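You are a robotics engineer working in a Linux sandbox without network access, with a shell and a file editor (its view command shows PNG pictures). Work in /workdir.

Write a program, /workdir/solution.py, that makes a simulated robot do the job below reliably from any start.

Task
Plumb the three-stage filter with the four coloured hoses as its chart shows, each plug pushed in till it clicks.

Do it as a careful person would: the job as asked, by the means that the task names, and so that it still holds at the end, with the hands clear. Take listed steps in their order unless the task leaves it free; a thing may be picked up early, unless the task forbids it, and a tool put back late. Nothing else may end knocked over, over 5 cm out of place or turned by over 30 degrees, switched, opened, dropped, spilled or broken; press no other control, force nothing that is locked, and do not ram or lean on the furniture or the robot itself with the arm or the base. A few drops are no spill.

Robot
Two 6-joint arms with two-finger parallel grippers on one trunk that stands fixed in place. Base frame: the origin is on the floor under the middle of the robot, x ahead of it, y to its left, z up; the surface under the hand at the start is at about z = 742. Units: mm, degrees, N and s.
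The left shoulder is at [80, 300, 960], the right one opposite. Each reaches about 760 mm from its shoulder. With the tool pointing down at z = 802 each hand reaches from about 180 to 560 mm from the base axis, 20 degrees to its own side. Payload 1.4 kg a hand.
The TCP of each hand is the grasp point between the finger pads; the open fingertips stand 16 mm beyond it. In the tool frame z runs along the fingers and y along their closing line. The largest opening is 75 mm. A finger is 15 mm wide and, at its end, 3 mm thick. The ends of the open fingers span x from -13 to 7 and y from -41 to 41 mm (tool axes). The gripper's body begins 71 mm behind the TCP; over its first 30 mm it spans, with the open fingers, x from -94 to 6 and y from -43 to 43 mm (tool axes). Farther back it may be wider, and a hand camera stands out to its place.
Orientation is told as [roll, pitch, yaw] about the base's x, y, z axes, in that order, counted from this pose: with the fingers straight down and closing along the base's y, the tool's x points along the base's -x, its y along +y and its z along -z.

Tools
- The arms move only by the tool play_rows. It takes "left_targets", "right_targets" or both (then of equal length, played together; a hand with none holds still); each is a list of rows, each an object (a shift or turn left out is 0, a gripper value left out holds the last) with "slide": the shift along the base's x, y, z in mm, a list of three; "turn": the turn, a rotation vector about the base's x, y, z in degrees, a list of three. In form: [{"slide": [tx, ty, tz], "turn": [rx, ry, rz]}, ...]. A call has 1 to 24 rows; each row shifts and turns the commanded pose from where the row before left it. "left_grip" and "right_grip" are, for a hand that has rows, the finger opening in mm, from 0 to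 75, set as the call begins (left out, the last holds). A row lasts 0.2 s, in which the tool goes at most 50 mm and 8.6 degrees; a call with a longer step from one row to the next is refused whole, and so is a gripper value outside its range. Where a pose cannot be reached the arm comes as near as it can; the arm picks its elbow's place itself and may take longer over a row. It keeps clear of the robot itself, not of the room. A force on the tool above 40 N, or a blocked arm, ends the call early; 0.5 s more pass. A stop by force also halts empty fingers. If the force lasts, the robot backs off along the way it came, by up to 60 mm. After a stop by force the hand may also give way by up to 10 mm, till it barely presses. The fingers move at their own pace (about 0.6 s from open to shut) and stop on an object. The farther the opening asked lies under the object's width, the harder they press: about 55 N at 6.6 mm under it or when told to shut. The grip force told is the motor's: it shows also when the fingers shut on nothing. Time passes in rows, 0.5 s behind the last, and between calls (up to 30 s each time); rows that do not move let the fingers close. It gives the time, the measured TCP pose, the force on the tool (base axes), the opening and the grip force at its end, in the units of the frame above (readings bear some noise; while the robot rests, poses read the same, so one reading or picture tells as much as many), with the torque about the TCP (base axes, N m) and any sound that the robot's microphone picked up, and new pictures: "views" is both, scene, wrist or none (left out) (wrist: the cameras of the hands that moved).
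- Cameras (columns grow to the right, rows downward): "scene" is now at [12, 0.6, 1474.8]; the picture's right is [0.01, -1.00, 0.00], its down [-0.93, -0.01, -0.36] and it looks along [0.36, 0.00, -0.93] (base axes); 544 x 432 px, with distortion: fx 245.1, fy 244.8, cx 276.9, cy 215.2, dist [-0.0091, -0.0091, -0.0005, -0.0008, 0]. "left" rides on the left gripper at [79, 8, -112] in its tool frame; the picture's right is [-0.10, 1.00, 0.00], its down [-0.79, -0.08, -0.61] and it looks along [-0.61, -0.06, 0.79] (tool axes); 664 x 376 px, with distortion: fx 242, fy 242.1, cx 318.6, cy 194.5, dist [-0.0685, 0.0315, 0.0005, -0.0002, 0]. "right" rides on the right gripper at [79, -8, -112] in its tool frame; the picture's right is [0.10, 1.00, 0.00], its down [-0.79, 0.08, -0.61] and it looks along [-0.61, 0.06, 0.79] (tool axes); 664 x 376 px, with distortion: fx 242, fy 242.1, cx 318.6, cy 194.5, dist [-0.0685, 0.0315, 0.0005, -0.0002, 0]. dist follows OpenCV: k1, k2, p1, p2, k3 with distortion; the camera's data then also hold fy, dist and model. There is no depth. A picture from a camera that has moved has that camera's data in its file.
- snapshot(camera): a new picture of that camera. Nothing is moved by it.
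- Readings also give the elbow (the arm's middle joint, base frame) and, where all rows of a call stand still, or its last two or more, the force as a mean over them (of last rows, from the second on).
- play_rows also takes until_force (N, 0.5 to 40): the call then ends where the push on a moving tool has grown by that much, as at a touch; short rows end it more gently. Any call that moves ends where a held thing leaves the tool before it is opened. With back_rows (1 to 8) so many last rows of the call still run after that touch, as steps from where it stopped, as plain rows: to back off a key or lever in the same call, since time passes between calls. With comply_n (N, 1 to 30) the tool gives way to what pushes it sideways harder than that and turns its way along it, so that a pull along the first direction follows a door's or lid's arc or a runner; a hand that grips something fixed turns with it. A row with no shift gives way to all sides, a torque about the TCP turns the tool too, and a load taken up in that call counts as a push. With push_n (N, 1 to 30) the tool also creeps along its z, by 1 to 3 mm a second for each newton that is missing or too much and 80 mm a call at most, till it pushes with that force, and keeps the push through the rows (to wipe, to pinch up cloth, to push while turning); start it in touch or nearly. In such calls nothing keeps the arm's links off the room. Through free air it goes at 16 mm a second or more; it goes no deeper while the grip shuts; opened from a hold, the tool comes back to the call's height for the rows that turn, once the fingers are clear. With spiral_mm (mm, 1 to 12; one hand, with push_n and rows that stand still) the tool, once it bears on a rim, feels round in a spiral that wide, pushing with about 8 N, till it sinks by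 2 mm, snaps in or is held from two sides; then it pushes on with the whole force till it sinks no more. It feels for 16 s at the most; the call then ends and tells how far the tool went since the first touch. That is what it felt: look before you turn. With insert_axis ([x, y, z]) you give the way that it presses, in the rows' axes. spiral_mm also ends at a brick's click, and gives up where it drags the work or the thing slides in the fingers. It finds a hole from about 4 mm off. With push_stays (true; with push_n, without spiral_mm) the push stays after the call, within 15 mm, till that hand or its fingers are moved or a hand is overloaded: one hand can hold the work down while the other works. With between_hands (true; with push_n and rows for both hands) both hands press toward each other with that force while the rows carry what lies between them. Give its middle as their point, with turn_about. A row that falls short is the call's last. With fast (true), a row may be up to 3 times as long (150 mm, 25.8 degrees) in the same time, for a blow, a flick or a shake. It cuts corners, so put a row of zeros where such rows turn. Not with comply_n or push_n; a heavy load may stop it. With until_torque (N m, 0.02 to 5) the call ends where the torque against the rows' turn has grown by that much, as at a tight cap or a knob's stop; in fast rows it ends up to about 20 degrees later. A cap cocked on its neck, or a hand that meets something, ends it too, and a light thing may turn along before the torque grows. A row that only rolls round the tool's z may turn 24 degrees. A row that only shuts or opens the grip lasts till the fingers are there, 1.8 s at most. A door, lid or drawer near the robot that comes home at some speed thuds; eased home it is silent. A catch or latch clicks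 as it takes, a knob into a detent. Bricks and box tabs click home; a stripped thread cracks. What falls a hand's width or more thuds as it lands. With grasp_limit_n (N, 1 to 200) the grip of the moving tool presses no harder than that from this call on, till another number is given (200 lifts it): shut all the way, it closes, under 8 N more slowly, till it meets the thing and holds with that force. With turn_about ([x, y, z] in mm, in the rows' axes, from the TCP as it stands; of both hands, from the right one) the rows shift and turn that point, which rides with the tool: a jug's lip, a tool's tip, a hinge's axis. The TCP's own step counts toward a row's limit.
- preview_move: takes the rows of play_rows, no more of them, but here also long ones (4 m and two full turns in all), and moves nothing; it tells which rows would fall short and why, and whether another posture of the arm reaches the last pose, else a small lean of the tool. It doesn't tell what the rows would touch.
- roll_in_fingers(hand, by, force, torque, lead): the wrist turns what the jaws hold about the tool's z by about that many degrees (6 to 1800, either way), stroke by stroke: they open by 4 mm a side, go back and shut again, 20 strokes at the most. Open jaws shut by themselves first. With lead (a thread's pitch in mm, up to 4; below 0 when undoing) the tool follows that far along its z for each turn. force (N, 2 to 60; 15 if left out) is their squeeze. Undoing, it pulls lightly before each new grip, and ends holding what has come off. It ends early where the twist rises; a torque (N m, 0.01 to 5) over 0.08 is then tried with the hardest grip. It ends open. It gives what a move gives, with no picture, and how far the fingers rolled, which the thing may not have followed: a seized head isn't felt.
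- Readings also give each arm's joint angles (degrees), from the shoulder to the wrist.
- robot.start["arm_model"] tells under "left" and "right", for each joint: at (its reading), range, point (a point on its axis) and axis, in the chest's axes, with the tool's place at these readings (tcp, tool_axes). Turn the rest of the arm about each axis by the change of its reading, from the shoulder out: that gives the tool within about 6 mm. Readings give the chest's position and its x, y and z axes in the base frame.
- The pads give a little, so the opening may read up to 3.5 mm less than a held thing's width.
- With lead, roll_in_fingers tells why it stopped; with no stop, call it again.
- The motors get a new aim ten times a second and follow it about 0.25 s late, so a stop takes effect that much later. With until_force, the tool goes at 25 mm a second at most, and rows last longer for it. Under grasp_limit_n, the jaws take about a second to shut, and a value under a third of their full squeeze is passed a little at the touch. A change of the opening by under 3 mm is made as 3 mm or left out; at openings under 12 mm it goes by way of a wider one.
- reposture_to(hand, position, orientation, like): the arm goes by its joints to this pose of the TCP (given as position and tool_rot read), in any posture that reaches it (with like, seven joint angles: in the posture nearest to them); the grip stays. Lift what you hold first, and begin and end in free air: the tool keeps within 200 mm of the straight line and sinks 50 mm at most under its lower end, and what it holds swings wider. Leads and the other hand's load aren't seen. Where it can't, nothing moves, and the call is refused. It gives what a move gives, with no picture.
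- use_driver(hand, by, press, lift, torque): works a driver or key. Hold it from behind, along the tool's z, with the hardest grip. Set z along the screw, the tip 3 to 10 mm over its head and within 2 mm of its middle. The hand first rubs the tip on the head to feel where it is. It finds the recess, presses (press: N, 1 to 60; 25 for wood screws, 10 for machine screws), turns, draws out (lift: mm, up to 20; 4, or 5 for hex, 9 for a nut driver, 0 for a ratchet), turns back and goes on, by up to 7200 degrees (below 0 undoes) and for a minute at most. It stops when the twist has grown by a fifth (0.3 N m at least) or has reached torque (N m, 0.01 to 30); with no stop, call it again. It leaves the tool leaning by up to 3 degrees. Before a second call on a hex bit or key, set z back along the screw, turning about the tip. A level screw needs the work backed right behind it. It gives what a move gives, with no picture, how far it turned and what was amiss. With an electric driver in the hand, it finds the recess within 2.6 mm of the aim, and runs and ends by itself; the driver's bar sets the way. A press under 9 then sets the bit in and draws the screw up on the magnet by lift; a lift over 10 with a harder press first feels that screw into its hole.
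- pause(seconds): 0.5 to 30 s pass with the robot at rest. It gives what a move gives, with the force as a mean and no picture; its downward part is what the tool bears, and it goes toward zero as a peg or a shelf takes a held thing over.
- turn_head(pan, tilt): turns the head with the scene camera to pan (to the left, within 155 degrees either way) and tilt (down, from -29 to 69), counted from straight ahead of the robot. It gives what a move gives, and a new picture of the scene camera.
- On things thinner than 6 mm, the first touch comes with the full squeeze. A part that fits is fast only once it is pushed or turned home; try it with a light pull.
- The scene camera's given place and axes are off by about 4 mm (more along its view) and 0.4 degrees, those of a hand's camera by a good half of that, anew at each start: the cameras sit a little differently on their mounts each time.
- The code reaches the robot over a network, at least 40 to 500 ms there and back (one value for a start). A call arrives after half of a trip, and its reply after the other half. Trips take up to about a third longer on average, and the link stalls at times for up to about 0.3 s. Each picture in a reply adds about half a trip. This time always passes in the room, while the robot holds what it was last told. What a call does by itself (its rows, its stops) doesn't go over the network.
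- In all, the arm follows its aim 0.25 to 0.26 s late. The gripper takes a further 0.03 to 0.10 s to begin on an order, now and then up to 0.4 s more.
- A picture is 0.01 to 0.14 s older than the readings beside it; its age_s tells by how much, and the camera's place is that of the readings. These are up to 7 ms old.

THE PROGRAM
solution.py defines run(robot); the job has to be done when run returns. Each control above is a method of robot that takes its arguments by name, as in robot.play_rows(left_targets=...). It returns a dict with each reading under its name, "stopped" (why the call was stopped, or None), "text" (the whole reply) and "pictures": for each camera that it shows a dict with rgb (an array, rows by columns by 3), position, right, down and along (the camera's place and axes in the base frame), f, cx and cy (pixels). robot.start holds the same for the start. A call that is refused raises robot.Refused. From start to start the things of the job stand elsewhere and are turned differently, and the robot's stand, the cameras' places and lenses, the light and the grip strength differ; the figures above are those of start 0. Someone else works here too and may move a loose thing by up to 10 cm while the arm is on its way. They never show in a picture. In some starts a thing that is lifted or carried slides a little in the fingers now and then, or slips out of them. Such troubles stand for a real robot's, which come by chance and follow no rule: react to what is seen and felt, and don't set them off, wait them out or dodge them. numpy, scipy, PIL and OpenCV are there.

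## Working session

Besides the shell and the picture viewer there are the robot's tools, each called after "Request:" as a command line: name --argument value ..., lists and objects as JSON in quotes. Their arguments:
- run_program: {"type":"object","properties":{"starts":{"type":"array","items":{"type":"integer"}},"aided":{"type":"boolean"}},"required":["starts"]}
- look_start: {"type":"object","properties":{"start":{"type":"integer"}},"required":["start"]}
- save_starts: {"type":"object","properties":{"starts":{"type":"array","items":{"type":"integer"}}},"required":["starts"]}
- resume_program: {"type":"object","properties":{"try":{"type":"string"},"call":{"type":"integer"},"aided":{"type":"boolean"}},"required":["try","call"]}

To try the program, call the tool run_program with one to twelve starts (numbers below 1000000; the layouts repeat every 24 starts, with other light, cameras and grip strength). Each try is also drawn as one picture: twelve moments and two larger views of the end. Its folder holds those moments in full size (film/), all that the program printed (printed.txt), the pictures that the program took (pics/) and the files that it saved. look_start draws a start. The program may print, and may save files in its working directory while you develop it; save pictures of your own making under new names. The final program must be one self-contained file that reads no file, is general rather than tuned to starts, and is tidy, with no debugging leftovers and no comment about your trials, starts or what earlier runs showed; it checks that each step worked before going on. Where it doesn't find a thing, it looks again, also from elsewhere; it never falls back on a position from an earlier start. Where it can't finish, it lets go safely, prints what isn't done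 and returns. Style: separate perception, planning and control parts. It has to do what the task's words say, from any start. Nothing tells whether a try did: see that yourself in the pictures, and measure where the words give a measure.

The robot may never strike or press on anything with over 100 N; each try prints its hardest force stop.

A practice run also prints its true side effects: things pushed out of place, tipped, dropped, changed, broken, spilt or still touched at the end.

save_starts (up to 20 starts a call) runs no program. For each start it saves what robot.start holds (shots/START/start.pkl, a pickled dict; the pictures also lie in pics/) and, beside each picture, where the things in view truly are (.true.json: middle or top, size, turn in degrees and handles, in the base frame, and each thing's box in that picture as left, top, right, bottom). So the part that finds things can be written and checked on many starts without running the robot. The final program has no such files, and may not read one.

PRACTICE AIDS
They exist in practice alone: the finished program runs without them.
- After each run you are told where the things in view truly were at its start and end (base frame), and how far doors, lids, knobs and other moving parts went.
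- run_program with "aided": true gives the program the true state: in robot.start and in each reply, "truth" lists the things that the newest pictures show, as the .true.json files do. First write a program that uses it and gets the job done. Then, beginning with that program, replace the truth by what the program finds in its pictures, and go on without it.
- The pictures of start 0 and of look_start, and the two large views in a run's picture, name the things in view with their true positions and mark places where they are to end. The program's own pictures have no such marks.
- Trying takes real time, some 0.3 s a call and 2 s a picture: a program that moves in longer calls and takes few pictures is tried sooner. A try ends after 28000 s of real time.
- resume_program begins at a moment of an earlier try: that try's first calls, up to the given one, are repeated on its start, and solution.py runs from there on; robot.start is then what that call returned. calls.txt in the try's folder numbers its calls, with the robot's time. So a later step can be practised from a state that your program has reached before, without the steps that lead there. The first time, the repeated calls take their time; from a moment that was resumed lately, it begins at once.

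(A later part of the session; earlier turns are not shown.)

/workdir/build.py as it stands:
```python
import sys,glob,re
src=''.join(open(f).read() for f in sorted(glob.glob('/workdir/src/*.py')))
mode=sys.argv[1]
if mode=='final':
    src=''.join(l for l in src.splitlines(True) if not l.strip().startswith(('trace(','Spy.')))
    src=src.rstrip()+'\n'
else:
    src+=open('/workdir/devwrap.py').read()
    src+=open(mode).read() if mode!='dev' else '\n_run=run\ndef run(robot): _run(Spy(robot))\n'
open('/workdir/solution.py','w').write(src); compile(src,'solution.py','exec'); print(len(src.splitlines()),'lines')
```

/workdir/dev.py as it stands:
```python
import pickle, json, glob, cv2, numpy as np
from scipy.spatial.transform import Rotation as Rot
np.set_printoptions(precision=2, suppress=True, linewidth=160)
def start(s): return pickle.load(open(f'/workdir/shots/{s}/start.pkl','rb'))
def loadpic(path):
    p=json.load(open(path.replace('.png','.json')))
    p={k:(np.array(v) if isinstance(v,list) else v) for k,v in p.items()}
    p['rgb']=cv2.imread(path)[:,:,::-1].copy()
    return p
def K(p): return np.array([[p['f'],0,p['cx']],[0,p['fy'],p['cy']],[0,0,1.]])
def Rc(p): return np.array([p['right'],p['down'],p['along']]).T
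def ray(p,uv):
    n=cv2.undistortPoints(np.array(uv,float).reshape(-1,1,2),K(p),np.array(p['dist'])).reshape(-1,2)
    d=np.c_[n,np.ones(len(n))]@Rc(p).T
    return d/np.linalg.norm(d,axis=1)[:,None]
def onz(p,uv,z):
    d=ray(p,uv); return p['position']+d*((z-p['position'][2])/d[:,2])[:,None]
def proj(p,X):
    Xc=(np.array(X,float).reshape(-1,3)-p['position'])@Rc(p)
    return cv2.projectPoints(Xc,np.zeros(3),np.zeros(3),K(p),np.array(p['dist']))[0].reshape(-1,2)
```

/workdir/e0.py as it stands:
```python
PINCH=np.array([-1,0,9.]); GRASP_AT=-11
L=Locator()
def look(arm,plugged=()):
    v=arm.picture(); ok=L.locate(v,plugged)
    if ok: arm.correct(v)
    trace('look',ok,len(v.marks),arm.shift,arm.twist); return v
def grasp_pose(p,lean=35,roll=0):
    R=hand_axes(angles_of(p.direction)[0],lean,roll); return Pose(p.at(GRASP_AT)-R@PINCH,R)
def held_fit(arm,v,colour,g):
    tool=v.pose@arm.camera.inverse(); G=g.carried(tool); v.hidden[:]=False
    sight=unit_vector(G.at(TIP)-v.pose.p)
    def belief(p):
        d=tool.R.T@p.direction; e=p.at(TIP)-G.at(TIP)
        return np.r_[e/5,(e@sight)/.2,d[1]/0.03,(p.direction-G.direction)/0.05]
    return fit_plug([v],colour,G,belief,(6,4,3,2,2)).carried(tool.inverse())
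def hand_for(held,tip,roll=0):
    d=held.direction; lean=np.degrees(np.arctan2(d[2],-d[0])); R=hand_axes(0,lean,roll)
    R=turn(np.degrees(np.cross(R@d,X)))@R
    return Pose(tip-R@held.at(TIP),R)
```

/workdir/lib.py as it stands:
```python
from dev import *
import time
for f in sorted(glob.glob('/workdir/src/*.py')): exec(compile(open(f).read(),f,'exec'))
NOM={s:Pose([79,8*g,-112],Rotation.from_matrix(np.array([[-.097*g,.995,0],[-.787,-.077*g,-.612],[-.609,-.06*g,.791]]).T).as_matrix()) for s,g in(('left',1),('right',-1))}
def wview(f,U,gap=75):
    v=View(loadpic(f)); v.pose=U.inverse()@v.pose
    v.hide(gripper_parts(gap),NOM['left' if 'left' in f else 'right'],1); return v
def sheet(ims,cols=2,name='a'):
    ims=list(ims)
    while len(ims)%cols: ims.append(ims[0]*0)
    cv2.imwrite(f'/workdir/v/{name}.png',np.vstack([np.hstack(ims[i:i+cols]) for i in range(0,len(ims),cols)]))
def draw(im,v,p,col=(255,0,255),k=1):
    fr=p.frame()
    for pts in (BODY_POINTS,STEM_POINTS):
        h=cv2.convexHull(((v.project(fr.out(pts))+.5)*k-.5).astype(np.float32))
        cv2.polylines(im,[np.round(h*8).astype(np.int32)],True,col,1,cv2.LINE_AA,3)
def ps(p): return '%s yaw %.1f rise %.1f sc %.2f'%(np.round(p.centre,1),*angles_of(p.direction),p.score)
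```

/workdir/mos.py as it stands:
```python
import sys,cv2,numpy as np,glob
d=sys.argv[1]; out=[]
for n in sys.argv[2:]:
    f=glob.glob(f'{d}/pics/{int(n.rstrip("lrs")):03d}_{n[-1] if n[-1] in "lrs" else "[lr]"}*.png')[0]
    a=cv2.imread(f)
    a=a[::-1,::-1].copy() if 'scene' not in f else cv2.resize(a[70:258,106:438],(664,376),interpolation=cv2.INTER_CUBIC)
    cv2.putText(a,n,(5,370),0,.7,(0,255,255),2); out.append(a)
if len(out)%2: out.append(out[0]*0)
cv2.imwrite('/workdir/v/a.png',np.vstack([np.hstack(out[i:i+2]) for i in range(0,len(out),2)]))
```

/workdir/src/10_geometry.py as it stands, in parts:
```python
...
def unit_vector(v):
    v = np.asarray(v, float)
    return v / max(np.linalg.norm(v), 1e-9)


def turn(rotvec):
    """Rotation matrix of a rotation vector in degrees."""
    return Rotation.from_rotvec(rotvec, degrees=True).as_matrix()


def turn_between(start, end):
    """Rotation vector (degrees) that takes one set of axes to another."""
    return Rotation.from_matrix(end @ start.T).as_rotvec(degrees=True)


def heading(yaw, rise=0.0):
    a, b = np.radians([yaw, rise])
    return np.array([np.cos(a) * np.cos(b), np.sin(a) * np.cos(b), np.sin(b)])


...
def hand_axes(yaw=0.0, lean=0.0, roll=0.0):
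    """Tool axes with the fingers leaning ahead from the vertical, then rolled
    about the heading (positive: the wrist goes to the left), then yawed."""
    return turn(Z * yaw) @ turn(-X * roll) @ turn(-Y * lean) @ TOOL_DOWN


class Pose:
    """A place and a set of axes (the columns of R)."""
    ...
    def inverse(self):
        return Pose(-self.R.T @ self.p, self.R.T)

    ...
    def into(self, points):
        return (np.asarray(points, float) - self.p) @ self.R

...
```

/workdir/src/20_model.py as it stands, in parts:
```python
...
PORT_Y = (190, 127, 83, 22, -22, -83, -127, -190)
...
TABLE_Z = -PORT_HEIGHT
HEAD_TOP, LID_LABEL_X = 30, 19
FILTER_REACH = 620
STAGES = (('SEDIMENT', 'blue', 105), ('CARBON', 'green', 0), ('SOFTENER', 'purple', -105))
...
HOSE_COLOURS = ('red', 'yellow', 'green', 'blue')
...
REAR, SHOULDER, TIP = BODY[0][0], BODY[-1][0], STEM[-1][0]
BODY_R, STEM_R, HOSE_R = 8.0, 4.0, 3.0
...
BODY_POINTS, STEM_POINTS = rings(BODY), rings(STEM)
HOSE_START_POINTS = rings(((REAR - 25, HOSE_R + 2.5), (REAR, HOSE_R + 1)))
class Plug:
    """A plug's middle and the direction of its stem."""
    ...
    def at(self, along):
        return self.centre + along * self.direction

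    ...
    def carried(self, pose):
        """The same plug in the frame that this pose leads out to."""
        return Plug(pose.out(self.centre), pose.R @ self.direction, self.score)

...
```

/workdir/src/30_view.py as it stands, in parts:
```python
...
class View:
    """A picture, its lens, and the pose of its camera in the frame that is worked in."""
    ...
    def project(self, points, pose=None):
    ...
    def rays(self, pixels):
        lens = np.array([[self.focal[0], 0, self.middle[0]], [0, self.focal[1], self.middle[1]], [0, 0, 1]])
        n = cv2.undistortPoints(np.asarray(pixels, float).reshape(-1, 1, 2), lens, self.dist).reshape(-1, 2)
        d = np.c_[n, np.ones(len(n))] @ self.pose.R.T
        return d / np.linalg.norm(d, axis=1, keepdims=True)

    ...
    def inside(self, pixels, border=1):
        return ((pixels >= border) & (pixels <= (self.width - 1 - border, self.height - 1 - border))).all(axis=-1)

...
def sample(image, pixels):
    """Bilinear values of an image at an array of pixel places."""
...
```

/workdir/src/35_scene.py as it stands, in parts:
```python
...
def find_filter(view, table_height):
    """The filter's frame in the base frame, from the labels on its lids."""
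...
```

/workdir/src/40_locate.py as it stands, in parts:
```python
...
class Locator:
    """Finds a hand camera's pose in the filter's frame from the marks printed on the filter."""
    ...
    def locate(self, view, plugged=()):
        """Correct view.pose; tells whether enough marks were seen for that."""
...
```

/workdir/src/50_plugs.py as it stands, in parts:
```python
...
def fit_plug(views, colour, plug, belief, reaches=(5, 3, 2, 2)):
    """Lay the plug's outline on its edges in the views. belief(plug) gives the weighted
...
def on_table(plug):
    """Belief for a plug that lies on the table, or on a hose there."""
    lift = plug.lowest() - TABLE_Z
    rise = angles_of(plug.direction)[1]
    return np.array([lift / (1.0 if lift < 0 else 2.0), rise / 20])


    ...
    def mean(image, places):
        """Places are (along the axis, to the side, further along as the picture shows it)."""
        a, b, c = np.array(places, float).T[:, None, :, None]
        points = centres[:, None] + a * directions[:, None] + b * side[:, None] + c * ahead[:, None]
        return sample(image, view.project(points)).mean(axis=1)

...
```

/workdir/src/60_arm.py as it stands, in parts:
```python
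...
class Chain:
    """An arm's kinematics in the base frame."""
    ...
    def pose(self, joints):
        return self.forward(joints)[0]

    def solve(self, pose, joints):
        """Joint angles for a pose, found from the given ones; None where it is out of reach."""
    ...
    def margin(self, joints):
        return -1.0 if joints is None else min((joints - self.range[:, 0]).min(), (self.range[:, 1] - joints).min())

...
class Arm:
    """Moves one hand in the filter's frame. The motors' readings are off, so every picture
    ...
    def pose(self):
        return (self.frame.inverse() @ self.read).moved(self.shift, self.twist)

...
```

```bash
cd /workdir && head -8 runs/009_start4/printed.txt | cut -c1-200; ls runs/009_start4/pics | grep png | tr '\n' ' '; python mos.py runs/009_start4 $(ls runs/009_start4/pics | grep 'right.png' | cut -c1-3 | sed -n '1p;2p;6p;8p;9p' | sed 's/^0*//;s/$/r/') $(ls runs/009_start4/pics | grep 'scene.png' | cut -c1-3 | head -1| sed 's/^0*//;s/$/s/')
```

```text
1 None snapshot left [([342.0, 161.0, 753.0], 160.0, 68), ([428.0, 29.0, 872.0], 90.0, 91)] 
    look True 19 [ 3.  10.5 -7.4] [ 1.5  1.3 -0.7]
(0.9, 1.6) 1 5 12 [-1.2  1.7 -2.3  1.6 -1.6 -1.6] rms [ 52.  61. 114.  18.  11.  19.]
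(1.3, 2.2) 2 5 12 [-1.3  1.7 -2.3  2.2 -2.2 -2.2] rms [ 72. 101.  65.  12.  14.  20.]
(1.3, 2.2) 2 10 12 [-1.3  1.7 -2.3  2.2 -2.2 -2.2] rms [ 92. 118.  92.  19.  21.  18.]
(1.3, 2.2) 2 2.5 12 [-1.3  1.7 -2.3  2.2 -2.2 -2.2] rms [ 57. 110.  67.  16.  17.  25.]
(2, 3) 2 8 20 [-2.   2.7 -3.8  3.  -3.  -3. ] rms [112. 119. 114.  17.  23.  10.]
37 96.4 r 9 [355.6, -319.6, 929.0] [0.0, -39.9, 64.3] F [-3.0, 2.0, -2.4] gap 75.1 0.0   
018_left.png 069_right.png 072_right.png 074_right.png 076_right.png 079_right.png 081_right.png 083_right.png 086_right.png 088_right.png 089_scene.png 
```

View /workdir/v/a.png

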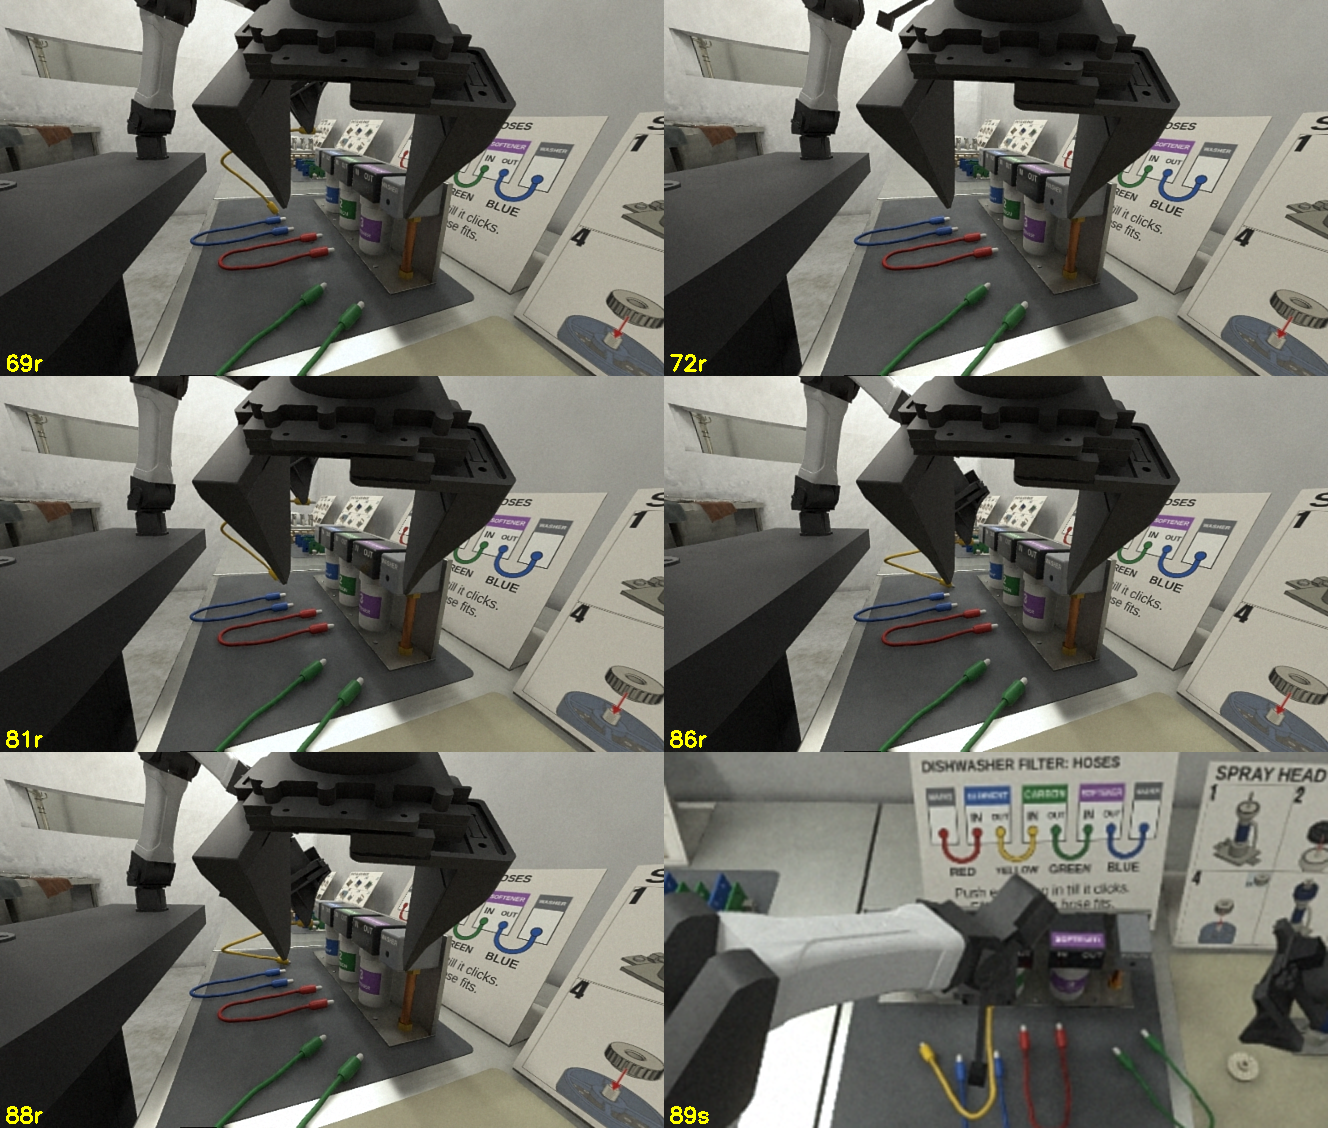

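```bash
cd /workdir && cat > t12.py <<'E'
from lib import *
st=start(4); ch=Chain(st['arm_model']['left'],Pose([0,0,960],np.eye(3)))
def m(p,R):
    q=ch.solve(Pose(p,R),[20,20,110,20,100,20]); return '  .' if q is None or ch.margin(q)<0 else '%3d'%min(ch.margin(q),99)
ys=range(500,-330,-50)
print(' '*28,' '.join('%3d'%(y//10) for y in ys))
for name,x,z,yaw,lean,roll in [('table',390,760,0,35,0),('table',390,760,0,35,15),('table',420,760,0,35,0),('table',290,760,0,35,0),('table',390,760,30,35,0),('table',390,760,55,35,0),('table',390,760,-30,35,0),('table',390,760,-55,35,0),
  ('B',370,765,70,12,0),('B',370,765,45,15,0),('B',370,765,45,25,0),('B',370,765,-45,15,0),('B',370,765,-70,12,0),('B',370,765,90,12,0),('B',370,765,-90,12,0),
  ('port',450,878,0,35,0),('port',450,878,0,35,20),('port',450,878,0,45,0),('port',450,878,0,62,0),('survey',325,915,0,30,0),('carry',380,975,0,35,0),('carry',380,1040,0,35,0),('carry',380,1110,0,35,0),('carry',380,1110,0,50,0),('carry',380,1110,-30,35,0),('carry',380,1110,-30,50,0),('carry',380,1110,0,35,25),('carry',330,1110,0,60,0)]:
    print('%-6s %3d %4d %3d %3d %3d  '%(name,x,z,yaw,lean,roll),' '.join(m([x,y,z],hand_axes(yaw,lean,roll)) for y in ys))
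E
python t12.py
```

```text
                              50  45  40  35  30  25  20  15  10   5   0  -5 -10 -15 -20 -25 -30
table  390  760   0  35   0    47  39  33  30  29  30  33  39  47  56  62  61  59  49   .   .   .
table  390  760   0  35  15    55  47  39  33  29  28  29  33  38  46  55  66  66  62  52   .   .
table  420  760   0  35   0    53  46  40  37  36  37  40  46  53  62  64  62  59  44   .   .   .
table  290  760   0  35   0    30  20  13   7   5   7  13  20  30  41  52  56  55  52  38   .   .
table  390  760  30  35   0    42  37  33  31  32  36  42  49  52  45  40  35  28   .   .   .   .
table  390  760  55  35   0    45  41  38  39  41  46  38  29  21  15  10   5   .   .   .   .   .
table  390  760 -30  35   0    52  49  42  36  32  31  33  37  42  50  59  71  68  60  49   .   .
table  390  760 -55  35   0    21  29  38  46  41  39  38  41  45  51  59  69  69  62  52   .   .
B      370  765  70  12   0    62  58  53  50  49  40  31  23  16   9   4   .   .   .   .   .   .
B      370  765  45  15   0    61  54  50  47  46  48  52  47  40  34  28  24  20   .   .   .   .
B      370  765  45  25   0    50  44  40  38  39  42  48  43  36  29  24  20  16   .   .   .   .
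B      370  765 -45  15   0    40  47  52  48  46  47  50  54  61  65  60  54  46  30   .   .   .
B      370  765 -70  12   0    16  23  31  40  49  50  53  58  62  59  54  48  38   .   .   .   .
B      370  765  90  12   0    59  55  47  38  29  20  11   2   .   .   .   .   .   .   .   .   .
B      370  765 -90  12   0     .   2  11  20  29  38  47  55  59  56  51  45  36   .   .   .   .
port   450  878   0  35   0    66  62  57  53  52  53  57  62  66  61  55  47  36   .   .   .   .
port   450  878   0  35  20    52  55  58  57  53  51  51  53  57  63  71  72  66  58  33   .   .
port   450  878   0  45   0    58  51  45  42  41  42  45  51  58  61  58  55  53  36   .   .   .
port   450  878   0  62   0    41  34  29  25  24  25  29  34  41  50  46  43  40  38  36   .   .
survey 325  915   0  30   0    52  48  42  39  38  39  42  48  52  48  44  38  30  17   .   .   .
carry  380  975   0  35   0    45  48  50  51  51  51  50  48  45  42  37  30  19   .   .   .   .
carry  380 1040   0  35   0    30  33  35  36  36  36  35  33  30  27  21  12   .   .   .   .   .
carry  380 1110   0  35   0    13  16  19  20  21  20  19  16  13   7   .   .   .   .   .   .   .
carry  380 1110   0  50   0    34  37  39  40  40  40  39  37  34  29  23  14   .   .   .   .   .
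carry  380 1110 -30  35   0     .   .   5  10  14  18  20  21  20  19  14   .   .   .   .   .   .
carry  380 1110 -30  50   0     1  10  19  26  32  37  40  42  43  44  42  39  34   .   .   .   .
carry  380 1110   0  35  25     .   1   9  15  21  26  29  32  33  33  32  28  21   .   .   .   .
carry  330 1110   0  60   0    42  44  46  47  47  47  46  44  42  38  33  27  16   .   .   .   .
```

```bash
cd /workdir && cat e0.py > e4.py && cat >> e4.py <<'E'
def run(robot):
    arm=Arm(robot,'left')
    def pv(*poses):
        rows=[]; last=arm.read
        for p in poses: rows.append(dict(slide=(p.p-last.p).tolist(),turn=turn_between(last.R,p.R).tolist())); last=p
        return robot.preview_move(left_targets=rows)
    first=True
    for y in (100,300):
      for lean in (35,20):
        for z in (760,780,800,820,840,860,880):
            out=[]
            for x in (260,275,290,305,320,335):
                R=hand_axes(0,lean); r=pv(Pose([380,y,z],R),Pose([x,y,z],R))
                if first and 'short' in r['text']: print(r); first=False
                out.append('X' if 'would fall short' in r['text'] or 'falls short' in r['text'] or 'short' in r['text'] else '.')
            print(y,lean,z,out,r['text'][:80].replace('\n',' '))
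E
python build.py e4.py
cat > t13.py <<'E'
from lib import *
U=Pose([475.5,10.5,869],turn(Z*-.3)); L=Locator()
v=wview('runs/009_start4/pics/069_right.png',U); print(L.locate(v)); v.pose=U@v.pose; print(v.pose.p)
w=wview('runs/006_start4/pics/045_right.png',U); print(L.locate(w)); w.pose=U@w.pose; print(w.pose.p)
f=lambda a,u,vv:a.rays([[663-u,375-vv]])[0]
for a,b in [((206,153),(156,151)),((206,174),(156,186))]:
    d1,d2=f(v,*a),f(w,*b); t=np.linalg.lstsq(np.c_[d1,-d2],w.pose.p-v.pose.p,rcond=None)[0]; print(v.pose.p+t[0]*d1,w.pose.p+t[1]*d2)
E
python t13.py
```

```text
867 lines
True
[ 299.   -446.69  966.75]
True
[ 312.68 -258.    905.99]
[168.41 444.66 852.41] [168.77 444.77 852.82]
[150.85 533.28 763.51] [148.48 530.35 751.15]
```

Request:
run_program --starts '[4]' --aided true

```text
start 4: the program ran to its end; ended at 50 s after 168 calls; force stops 0; side effects: none; picture: runs/010_start4/film.png
truly, at the start (base frame, mm): red hose middle [316.0, -59.0, 746.0]; red hose plug middle [410.0, -22.0, 749.0], turned 95.0 degrees; red hose plug middle [414.0, -82.0, 749.0], turned 95.0 degrees; yellow hose middle [248.0, 174.0, 746.0]; yellow hose plug middle [343.0, 210.0, 749.0], turned 93.0 degrees; yellow hose plug middle [346.0, 150.0, 749.0], turned 93.0 degrees; green hose middle [312.0, -261.0, 746.0]; green hose plug middle [375.0, -182.0, 749.0], turned 124.0 degrees; green hose plug middle [409.0, -232.0, 749.0], turned 124.0 degrees; blue hose middle [261.0, 37.0, 746.0]; blue hose plug middle [352.0, 80.0, 749.0], turned 98.0 degrees; blue hose plug middle [360.0, 21.0, 749.0], turned 98.0 degrees; scaled disc middle [365.0, -375.0, 750.0], turned -90.0 degrees; knurled nut middle [425.0, -505.0, 890.0], turned -90.0 degrees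; spray guard middle [425.0, -505.0, 872.0], turned -90.0 degrees; black disc middle [425.0, -505.0, 868.0], turned -90.0 degrees
truly, at the end (base frame, mm): red hose middle [316.0, -59.0, 746.0]; red hose plug middle [410.0, -22.0, 749.0], turned 95.0 degrees; red hose plug middle [414.0, -82.0, 749.0], turned 95.0 degrees; yellow hose middle [248.0, 174.0, 746.0]; yellow hose plug middle [343.0, 210.0, 749.0], turned 93.0 degrees; yellow hose plug middle [346.0, 150.0, 749.0], turned 93.0 degrees; green hose middle [312.0, -261.0, 746.0]; green hose plug middle [375.0, -182.0, 749.0], turned 124.0 degrees; green hose plug middle [409.0, -232.0, 749.0], turned 124.0 degrees; blue hose middle [261.0, 37.0, 746.0]; blue hose plug middle [352.0, 80.0, 749.0], turned 98.0 degrees; blue hose plug middle [360.0, 21.0, 749.0], turned 98.0 degrees; scaled disc middle [365.0, -375.0, 750.0], turned -90.0 degrees; knurled nut middle [425.0, -505.0, 890.0], turned -90.0 degrees; spray guard middle [425.0, -505.0, 872.0], turned -90.0 degrees; black disc middle [425.0, -505.0, 868.0], turned -90.0 degrees
 plug', 'centre': [360.0, 21.0, 749.0], 'size': [16.0, 16.0, 45.0], 'yaw': 98.0, 'tilt': 90, 'foot_top_z': [741.0, 758.0]}, {'name': 'scaled disc', 'centre': [365.0, -375.0, 750.0], 'size': [50.0, 50.0, 17.0], 'yaw': -90.0, 'tilt': 0, 'foot_top_z': [741.0, 758.0]}, {'name': 'knurled nut', 'centre': [425.0, -505.0, 890.0], 'size': [28.0, 28.0, 17.0], 'yaw': -90.0, 'tilt': 0, 'foot_top_z': [882.0, 899.0]}, {'name': 'spray guard', 'centre': [425.0, -505.0, 872.0], 'size': [60.0, 60.0, 20.0], 'yaw': -90.0, 'tilt': 0, 'foot_top_z': [861.0, 882.0]}, {'name': 'black disc', 'centre': [425.0, -505.0, 868.0], 'size': [50.0, 50.0, 17.0], 'yaw': -90.0, 'tilt': 0, 'foot_top_z': [859.0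, 876.0]}], 'pictures': {}}
100 35 760 ['X', 'X', 'X', 'X', '.', '.'] every row is in reach
100 35 780 ['X', 'X', 'X', 'X', '.', '.'] every row is in reach
100 35 800 ['X', 'X', 'X', 'X', '.', '.'] every row is in reach
100 35 820 ['X', 'X', 'X', 'X', '.', '.'] every row is in reach
100 35 840 ['.', '.', '.', '.', '.', '.'] every row is in reach
100 35 860 ['.', '.', '.', '.', '.', '.'] every row is in reach
100 35 880 ['.', '.', '.', '.', '.', '.'] every row is in reach
100 20 760 ['X', 'X', 'X', '.', '.', '.'] every row is in reach
100 20 780 ['X', 'X', 'X', '.', '.', '.'] every row is in reach
100 20 800 ['.', '.', '.', '.', '.', '.'] every row is in reach
100 20 820 ['.', '.', '.', '.', '.', '.'] every row is in reach
100 20 840 ['.', '.', '.', '.', '.', '.'] every row is in reach
100 20 860 ['.', '.', '.', '.', '.', '.'] every row is in reach
100 20 880 ['.', '.', '.', '.', '.', '.'] every row is in reach
300 35 760 ['X', 'X', 'X', 'X', '.', '.'] every row is in reach
300 35 780 ['X', 'X', 'X', 'X', '.', '.'] every row is in reach
300 35 800 ['X', 'X', 'X', 'X', '.', '.'] every row is in reach
300 35 820 ['X', 'X', 'X', 'X', '.', '.'] every row is in reach
300 35 840 ['.', '.', '.', '.', '.', '.'] every row is in reach
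300 35 860 ['X', '.', '.', '.', '.', '.'] every row is in reach
300 35 880 ['X', '.', '.', '.', '.', '.'] every row is in reach
300 20 760 ['X', 'X', 'X', '.', '.', '.'] every row is in reach
300 20 780 ['X', 'X', 'X', '.', '.', '.'] every row is in reach
300 20 800 ['.', '.', '.', '.', '.', '.'] every row is in reach
300 20 820 ['.', '.', '.', '.', '.', '.'] every row is in reach
300 20 840 ['.', '.', '.', '.', '.', '.'] every row is in reach
300 20 860 ['X', '.', '.', '.', '.', '.'] every row is in reach
300 20 880 ['X', '.', '.', '.', '.', '.'] every row is in reach
```

```bash
cd /workdir && grep -m1 -o "'text': .\{0,700\}" runs/010_start4/printed.txt; grep -m1 "'text'" runs/010_start4/printed.txt | cut -c1-700
```

```text
'text': "left hand would fall short: row 2 (row 2: the arm would meet the robot's body; short by 59.0 mm and 0.0 degrees; no clear posture reaches the last pose from here; it does with the tool turned by [0.0, -15.0, 0.0] degrees about the base axes)", 'left hand would fall short': "row 2 (row 2: the arm would meet the robot's body; short by 59.0 mm and 0.0 degrees; no clear posture reaches the last pose from here; it does with the tool turned by [0.0, -15.0, 0.0] degrees about the base axes)", 'truth': [{'name': 'red hose', 'centre': [316.0, -59.0, 746.0], 'corners': [[256.0, -44.0, 744.0], [260.0, -84.0, 744.0], [394.0, -83.0, 749.0], [389.0, -24.0, 749.0]], 'top_z': 750.0}, {'name': 'red hose plu
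{'stopped': None, 'text': "left hand would fall short: row 2 (row 2: the arm would meet the robot's body; short by 59.0 mm and 0.0 degrees; no clear posture reaches the last pose from here; it does with the tool turned by [0.0, -15.0, 0.0] degrees about the base axes)", 'left hand would fall short': "row 2 (row 2: the arm would meet the robot's body; short by 59.0 mm and 0.0 degrees; no clear posture reaches the last pose from here; it does with the tool turned by [0.0, -15.0, 0.0] degrees about the base axes)", 'truth': [{'name': 'red hose', 'centre': [316.0, -59.0, 746.0], 'corners': [[256.0, -44.0, 744.0], [260.0, -84.0, 744.0], [394.0, -83.0, 749.0], [389.0, -24.0, 749.0]], 'top_z': 750.
```

```bash
cd /workdir && ls runs/007_start4/pics | grep png | tr '\n' ' ' | cut -c1-900; cat > t14.py <<'E'
from lib import *
from scipy import ndimage
U=Pose([475.5,10.5,869],turn(Z*-.3)); L=Locator()
def P(c,yaw,tilt): return Plug(c,heading(yaw-90,tilt-90)).carried(U.inverse())
def curve(a,b,w):
    t=np.linspace(0,1,40)[:,None]; p0,p3=a.at(REAR),b.at(REAR)
    p1=p0-w[0]*a.direction; p2=p3-w[1]*b.direction
    c=(1-t)**3*p0+3*(1-t)**2*t*p1+3*(1-t)*t*t*p2+t**3*p3
    return c-Z*w[2]*np.sin(np.pi*t)**2
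import re
fs=sorted(glob.glob('runs/007_start4/pics/*right.png'))
cases=[('yellow',P([414,32,872],90,90),P([378,137,754],134,66),['runs/009_start4/pics/088_right.png','runs/009_start4/pics/089_scene.png']),
 ('yellow',P([462,32,869],90,90),P([364,162,753],164,67),[fs[0],sorted(glob.glob('runs/007_start4/pics/*left.png'))[-1]]),
 ('green',P([463,-117,869],91,91),P([407,-221,754],38,66),[fs[-1]])]
out=[]
for col,a,b,files in cases:
    vs=[]
    for f in files:
        if 'scene' in f: v=View(loadpic(f)); v.pose=find_filter(View(start(4)['pictures']['scene']),742).inverse()@v.pose
        else: v=wview(f,U,40); L.locate(v)
        vs.append(v)
    for v in vs:
        im=v.rgb[:,:,::-1].copy()
        for w,cc in (((170,170,25),(255,0,255)),((200,140,40),(255,255,0))):
            c=curve(a,b,w); print(np.linalg.norm(np.diff(c,axis=0),axis=1).sum(),c[20])
            for p in v.project(c): cv2.circle(im,tuple(np.round(p).astype(int)),1,cc,-1)
        out.append(im[::-1,::-1] if im.shape[0]==376 else cv2.resize(im[70:258,106:438],(664,376)))
sheet(out)
E
python t14.py
```

```text
000_left.png 000_right.png 000_scene.png 005_left.png 006_left.png 009_left.png 013_left.png 017_left.png 019_left.png 021_left.png 024_left.png 026_left.png 029_left.png 031_left.png 033_left.png 036_left.png 038_left.png 040_left.png 043_left.png 045_left.png 047_left.png 050_left.png 052_left.png 054_left.png 057_left.png 059_left.png 063_right.png 064_right.png 068_right.png 072_right.png 076_right.png 078_right.png 080_right.png 083_right.png 085_right.png 088_right.png 090_right.png 093_right.png 095_right.png 097_right.png 100_right.png 102_right.png 104_right.png 107_right.png 109_right.png 111_right.png 114_right.png 116_right.png 
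280.4942346003489 [-203.84   26.07  -51.9 ]
291.8650061459613 [-207.25   33.37  -71.57]
280.4942346003489 [-203.84   26.07  -51.9 ]
291.8650061459613 [-207.25   33.37  -71.57]
272.63412721769026 [-156.93   20.02  -55.09]
282.2749130179078 [-165.01   30.18  -74.58]
272.63412721769026 [-156.93   20.02  -55.09]
282.2749130179078 [-165.01   30.18  -74.58]
272.2303042947468 [-157.1  -128.15  -54.61]
282.3674397510975 [-161.52 -136.66  -74.47]
```

View /workdir/v/a.png

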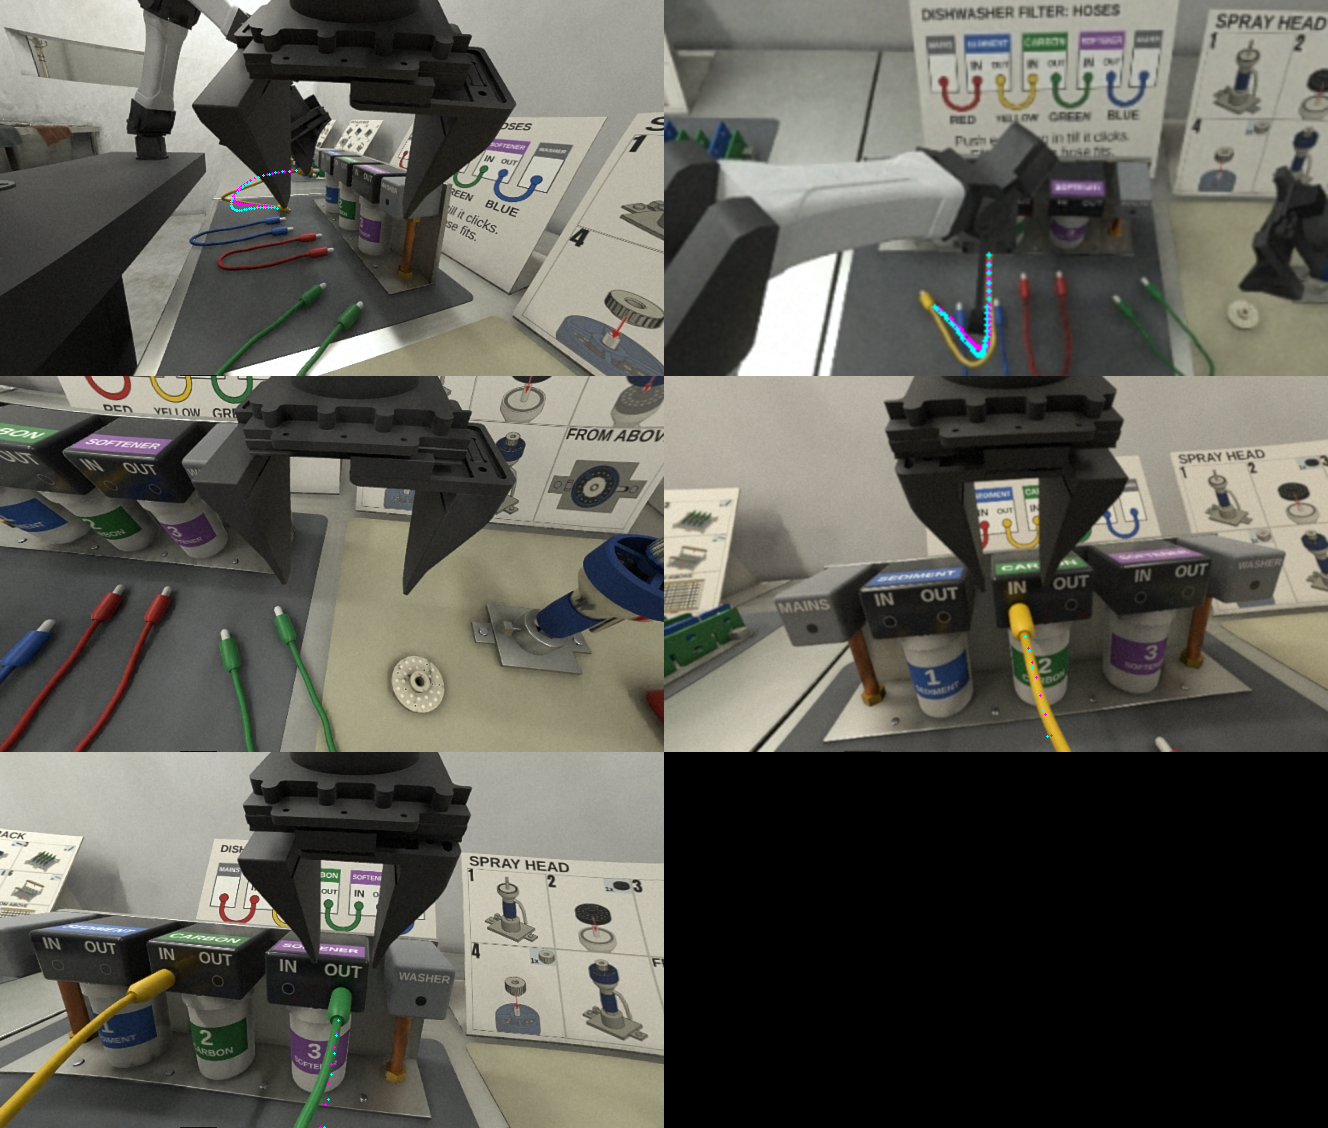

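```bash
cd /workdir && cat >> src/35_scene.py <<'E'

def table_map(view, image, x_range, y_range, step=3.0):
    """An image's values over a patch of the table, with the patch's points."""
    x, y = np.meshgrid(np.arange(*x_range, step), np.arange(*y_range, step), indexing='ij')
    points = np.dstack([x, y, np.full(x.shape, TABLE_Z + HOSE_R)])
    return sample(image, view.project(points)), points


def hose_place(view, colour):
    """How far to the left the front part of a loose hose lies; None if it isn't seen."""
    share, points = table_map(view, view.share(colour), (-330, -5), (-HOSE_FIELD, HOSE_FIELD))
    mask = share > 0.3
    count, labels = cv2.connectedComponents(cv2.dilate(mask.astype(np.uint8), np.ones((5, 5), np.uint8)))
    pieces = [points[mask & (labels == k)] for k in range(1, count)]
    pieces = [p for p in pieces if len(p) > 40 and len(p) < 900 and abs(p[:, 1].mean()) < HOSE_FIELD - 60]
    if not pieces:
        return None
    hose = max(pieces, key=len)
    return float(hose[hose[:, 0] >= np.percentile(hose[:, 0], 60), 1].mean())


def clutter(view, y):
    """How much there is to be seen on the table round this place beside the filter."""
    grey, _ = table_map(view, cv2.GaussianBlur(view.white, (0, 0), 0.8), (-230, -30), (y - 70, y + 110)
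                        if y > 0 else (y - 110, y + 70))
    return float(np.mean(np.abs(grey[2:] - grey[:-2]) > 0.15 * np.median(grey)))

E
sed -i 's/^FILTER_REACH = 620$/FILTER_REACH, HOSE_FIELD = 620, 480/' src/20_model.py
cat >> src/50_plugs.py <<'E'

def refine_plug(views, colour, plug):
    """A plug on the table as several views of known place show it together."""
    return fit_plug(views, colour, plug, lambda p: on_table(p) * (0.5, 1), (7, 4, 3, 2, 2))


def room_beside(view, plug, colours):
    """Free distance from a plug's axis to the next hose or plug, on its left and on its right."""
    taken = np.max([view.share(colour) for colour in colours], axis=0)
    frame = plug.frame()
    own = np.zeros(taken.shape, np.uint8)
    for points in (BODY_POINTS, HOSE_START_POINTS):
        cv2.fillConvexPoly(own, cv2.convexHull(np.round(view.project(frame.out(points))).astype(np.int32)), 1)
    taken[cv2.dilate(own, np.ones((3, 3), np.uint8)) > 0] = 0
    widths = np.arange(BODY_R + 1, 31)
    room = []
    for side in (1, -1):
        points = [[(s, side * w, -2) for s in range(-22, 0, 3)] for w in widths]
        blocked = (sample(taken, view.project(frame.out(points))) > 0.5).sum(axis=1) >= 2
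        room.append(widths[np.argmax(blocked)] if blocked.any() else widths[-1])
    return tuple(room)


def fit_held(view, colour, tool, held):
    """The plug between the fingers, in tool axes. One view hardly shows how far off its tip is, so that is kept."""
    expected = held.carried(tool)
    sight = unit_vector(expected.at(TIP) - view.pose.p)

    def belief(plug):
        off = plug.at(TIP) - expected.at(TIP)
        return np.r_[off / 5, off @ sight / 0.2, plug.direction @ tool.R[:, 1] / 0.02,
                     (plug.direction - expected.direction) / 0.05]

    hidden, view.hidden = view.hidden, np.zeros_like(view.hidden)
    plug = fit_plug([view], colour, expected, belief, (7, 5, 3, 2, 2))
    view.hidden = hidden
    return plug.carried(tool.inverse())


def plug_in_port(port, depth=TIP - SHOULDER):
    return Plug((depth - TIP, PORT_Y[port], 0), X)


def colour_at_port(view, port):
    """The colour of the plug in a port; None for an empty one and '' if the port isn't in view."""
    plug = plug_in_port(port)
    pixels = view.project(np.array([plug.at(s) + w * Y for s in (-14, -8, -2, 4) for w in (-3, 0, 3)]))
    if not view.inside(pixels, 2).all() or sample(view.hidden.astype(np.float32), pixels).mean() > 0.2:
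        return ''
    shares = {colour: sample(view.share(colour), pixels).mean() for colour in HOSE_COLOURS}
    colour = max(shares, key=shares.get)
    return colour if shares[colour] > 0.5 else None

E
cat > t15.py <<'E'
from lib import *
for s in range(20):
    st=start(s); v=View(st['pictures']['scene']); U=find_filter(v,742); v.pose=U.inverse()@v.pose
    T=[t for t in json.load(open(f'shots/{s}/pics/000_scene.true.json'))['things'] if 'hose plug' in t['name']]
    print(s,[(c[0],hose_place(v,c) and round(hose_place(v,c)),round(np.mean([U.into(t['centre'])[1] for t in T if c in t['name']] or [0]))) for c in HOSE_COLOURS],'%.3f %.3f'%(clutter(v,330),clutter(v,-330)))
E
python t15.py
```

```text
0 [('r', -70, -42), ('y', 204, 206), ('g', -195, -224), ('b', 71, 89)] 0.074 0.055
1 [('r', -55, -44), ('y', 170, 170), ('g', -137, -159), ('b', 54, 56)] 0.000 0.022
2 [('r', -61, -61), ('y', 170, 164), ('g', -194, -166), ('b', 34, 32)] 0.000 0.013
3 [('r', -89, -78), ('y', 149, 162), ('g', -229, -203), ('b', 41, 49)] 0.011 0.024
4 [('r', -64, -62), ('y', 201, 170), ('g', -195, -217), ('b', 38, 40)] 0.000 0.053
5 [('r', -54, -53), ('y', 162, 158), ('g', -181, -186), ('b', 36, 27)] 0.010 0.022
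6 [('r', -30, -41), ('y', 221, 226), ('g', -167, -173), ('b', 80, 69)] 0.003 0.017
7 [('r', -52, -64), ('y', 146, 174), ('g', -195, -169), ('b', 61, 50)] 0.000 0.020
8 [('r', -33, -49), ('y', 195, 187), ('g', -211, -222), ('b', 82, 85)] 0.002 0.024
9 [('r', -63, -57), ('y', 176, 191), ('g', -202, -172), ('b', 2, 35)] 0.009 0.024
10 [('r', -66, -74), ('y', 165, 163), ('g', -161, -193), ('b', 28, 25)] 0.000 0.011
11 [('r', -33, -50), ('y', 189, 191), ('g', -131, -163), ('b', 23, 35)] 0.000 0.011
12 [('r', -98, -71), ('y', 210, 205), ('g', -158, -170), ('b', 96, 61)] 0.032 0.022
13 [('r', -64, -73), ('y', 149, 168), ('g', -211, -194), ('b', 56, 39)] 0.000 0.019
14 [('r', -45, -42), ('y', 171, 160), ('g', -198, -173), ('b', 61, 60)] 0.000 0.016
15 [('r', -53, -57), ('y', 192, 155), ('g', -153, -155), ('b', 58, 48)] 0.000 0.026
16 [('r', -35, -44), ('y', 193, 189), ('g', -237, -217), ('b', 82, 69)] 0.000 0.045
17 [('r', -56, -68), ('y', 175, 173), ('g', -209, -183), ('b', 65, 59)] 0.021 0.022
18 [('r', -55, -68), ('y', 188, 205), ('g', -144, -179), ('b', 51, 46)] 0.004 0.014
19 [('r', -17, 13), ('y', 174, 154), ('g', -198, -180), ('b', 98, 118)] 0.000 0.019
```

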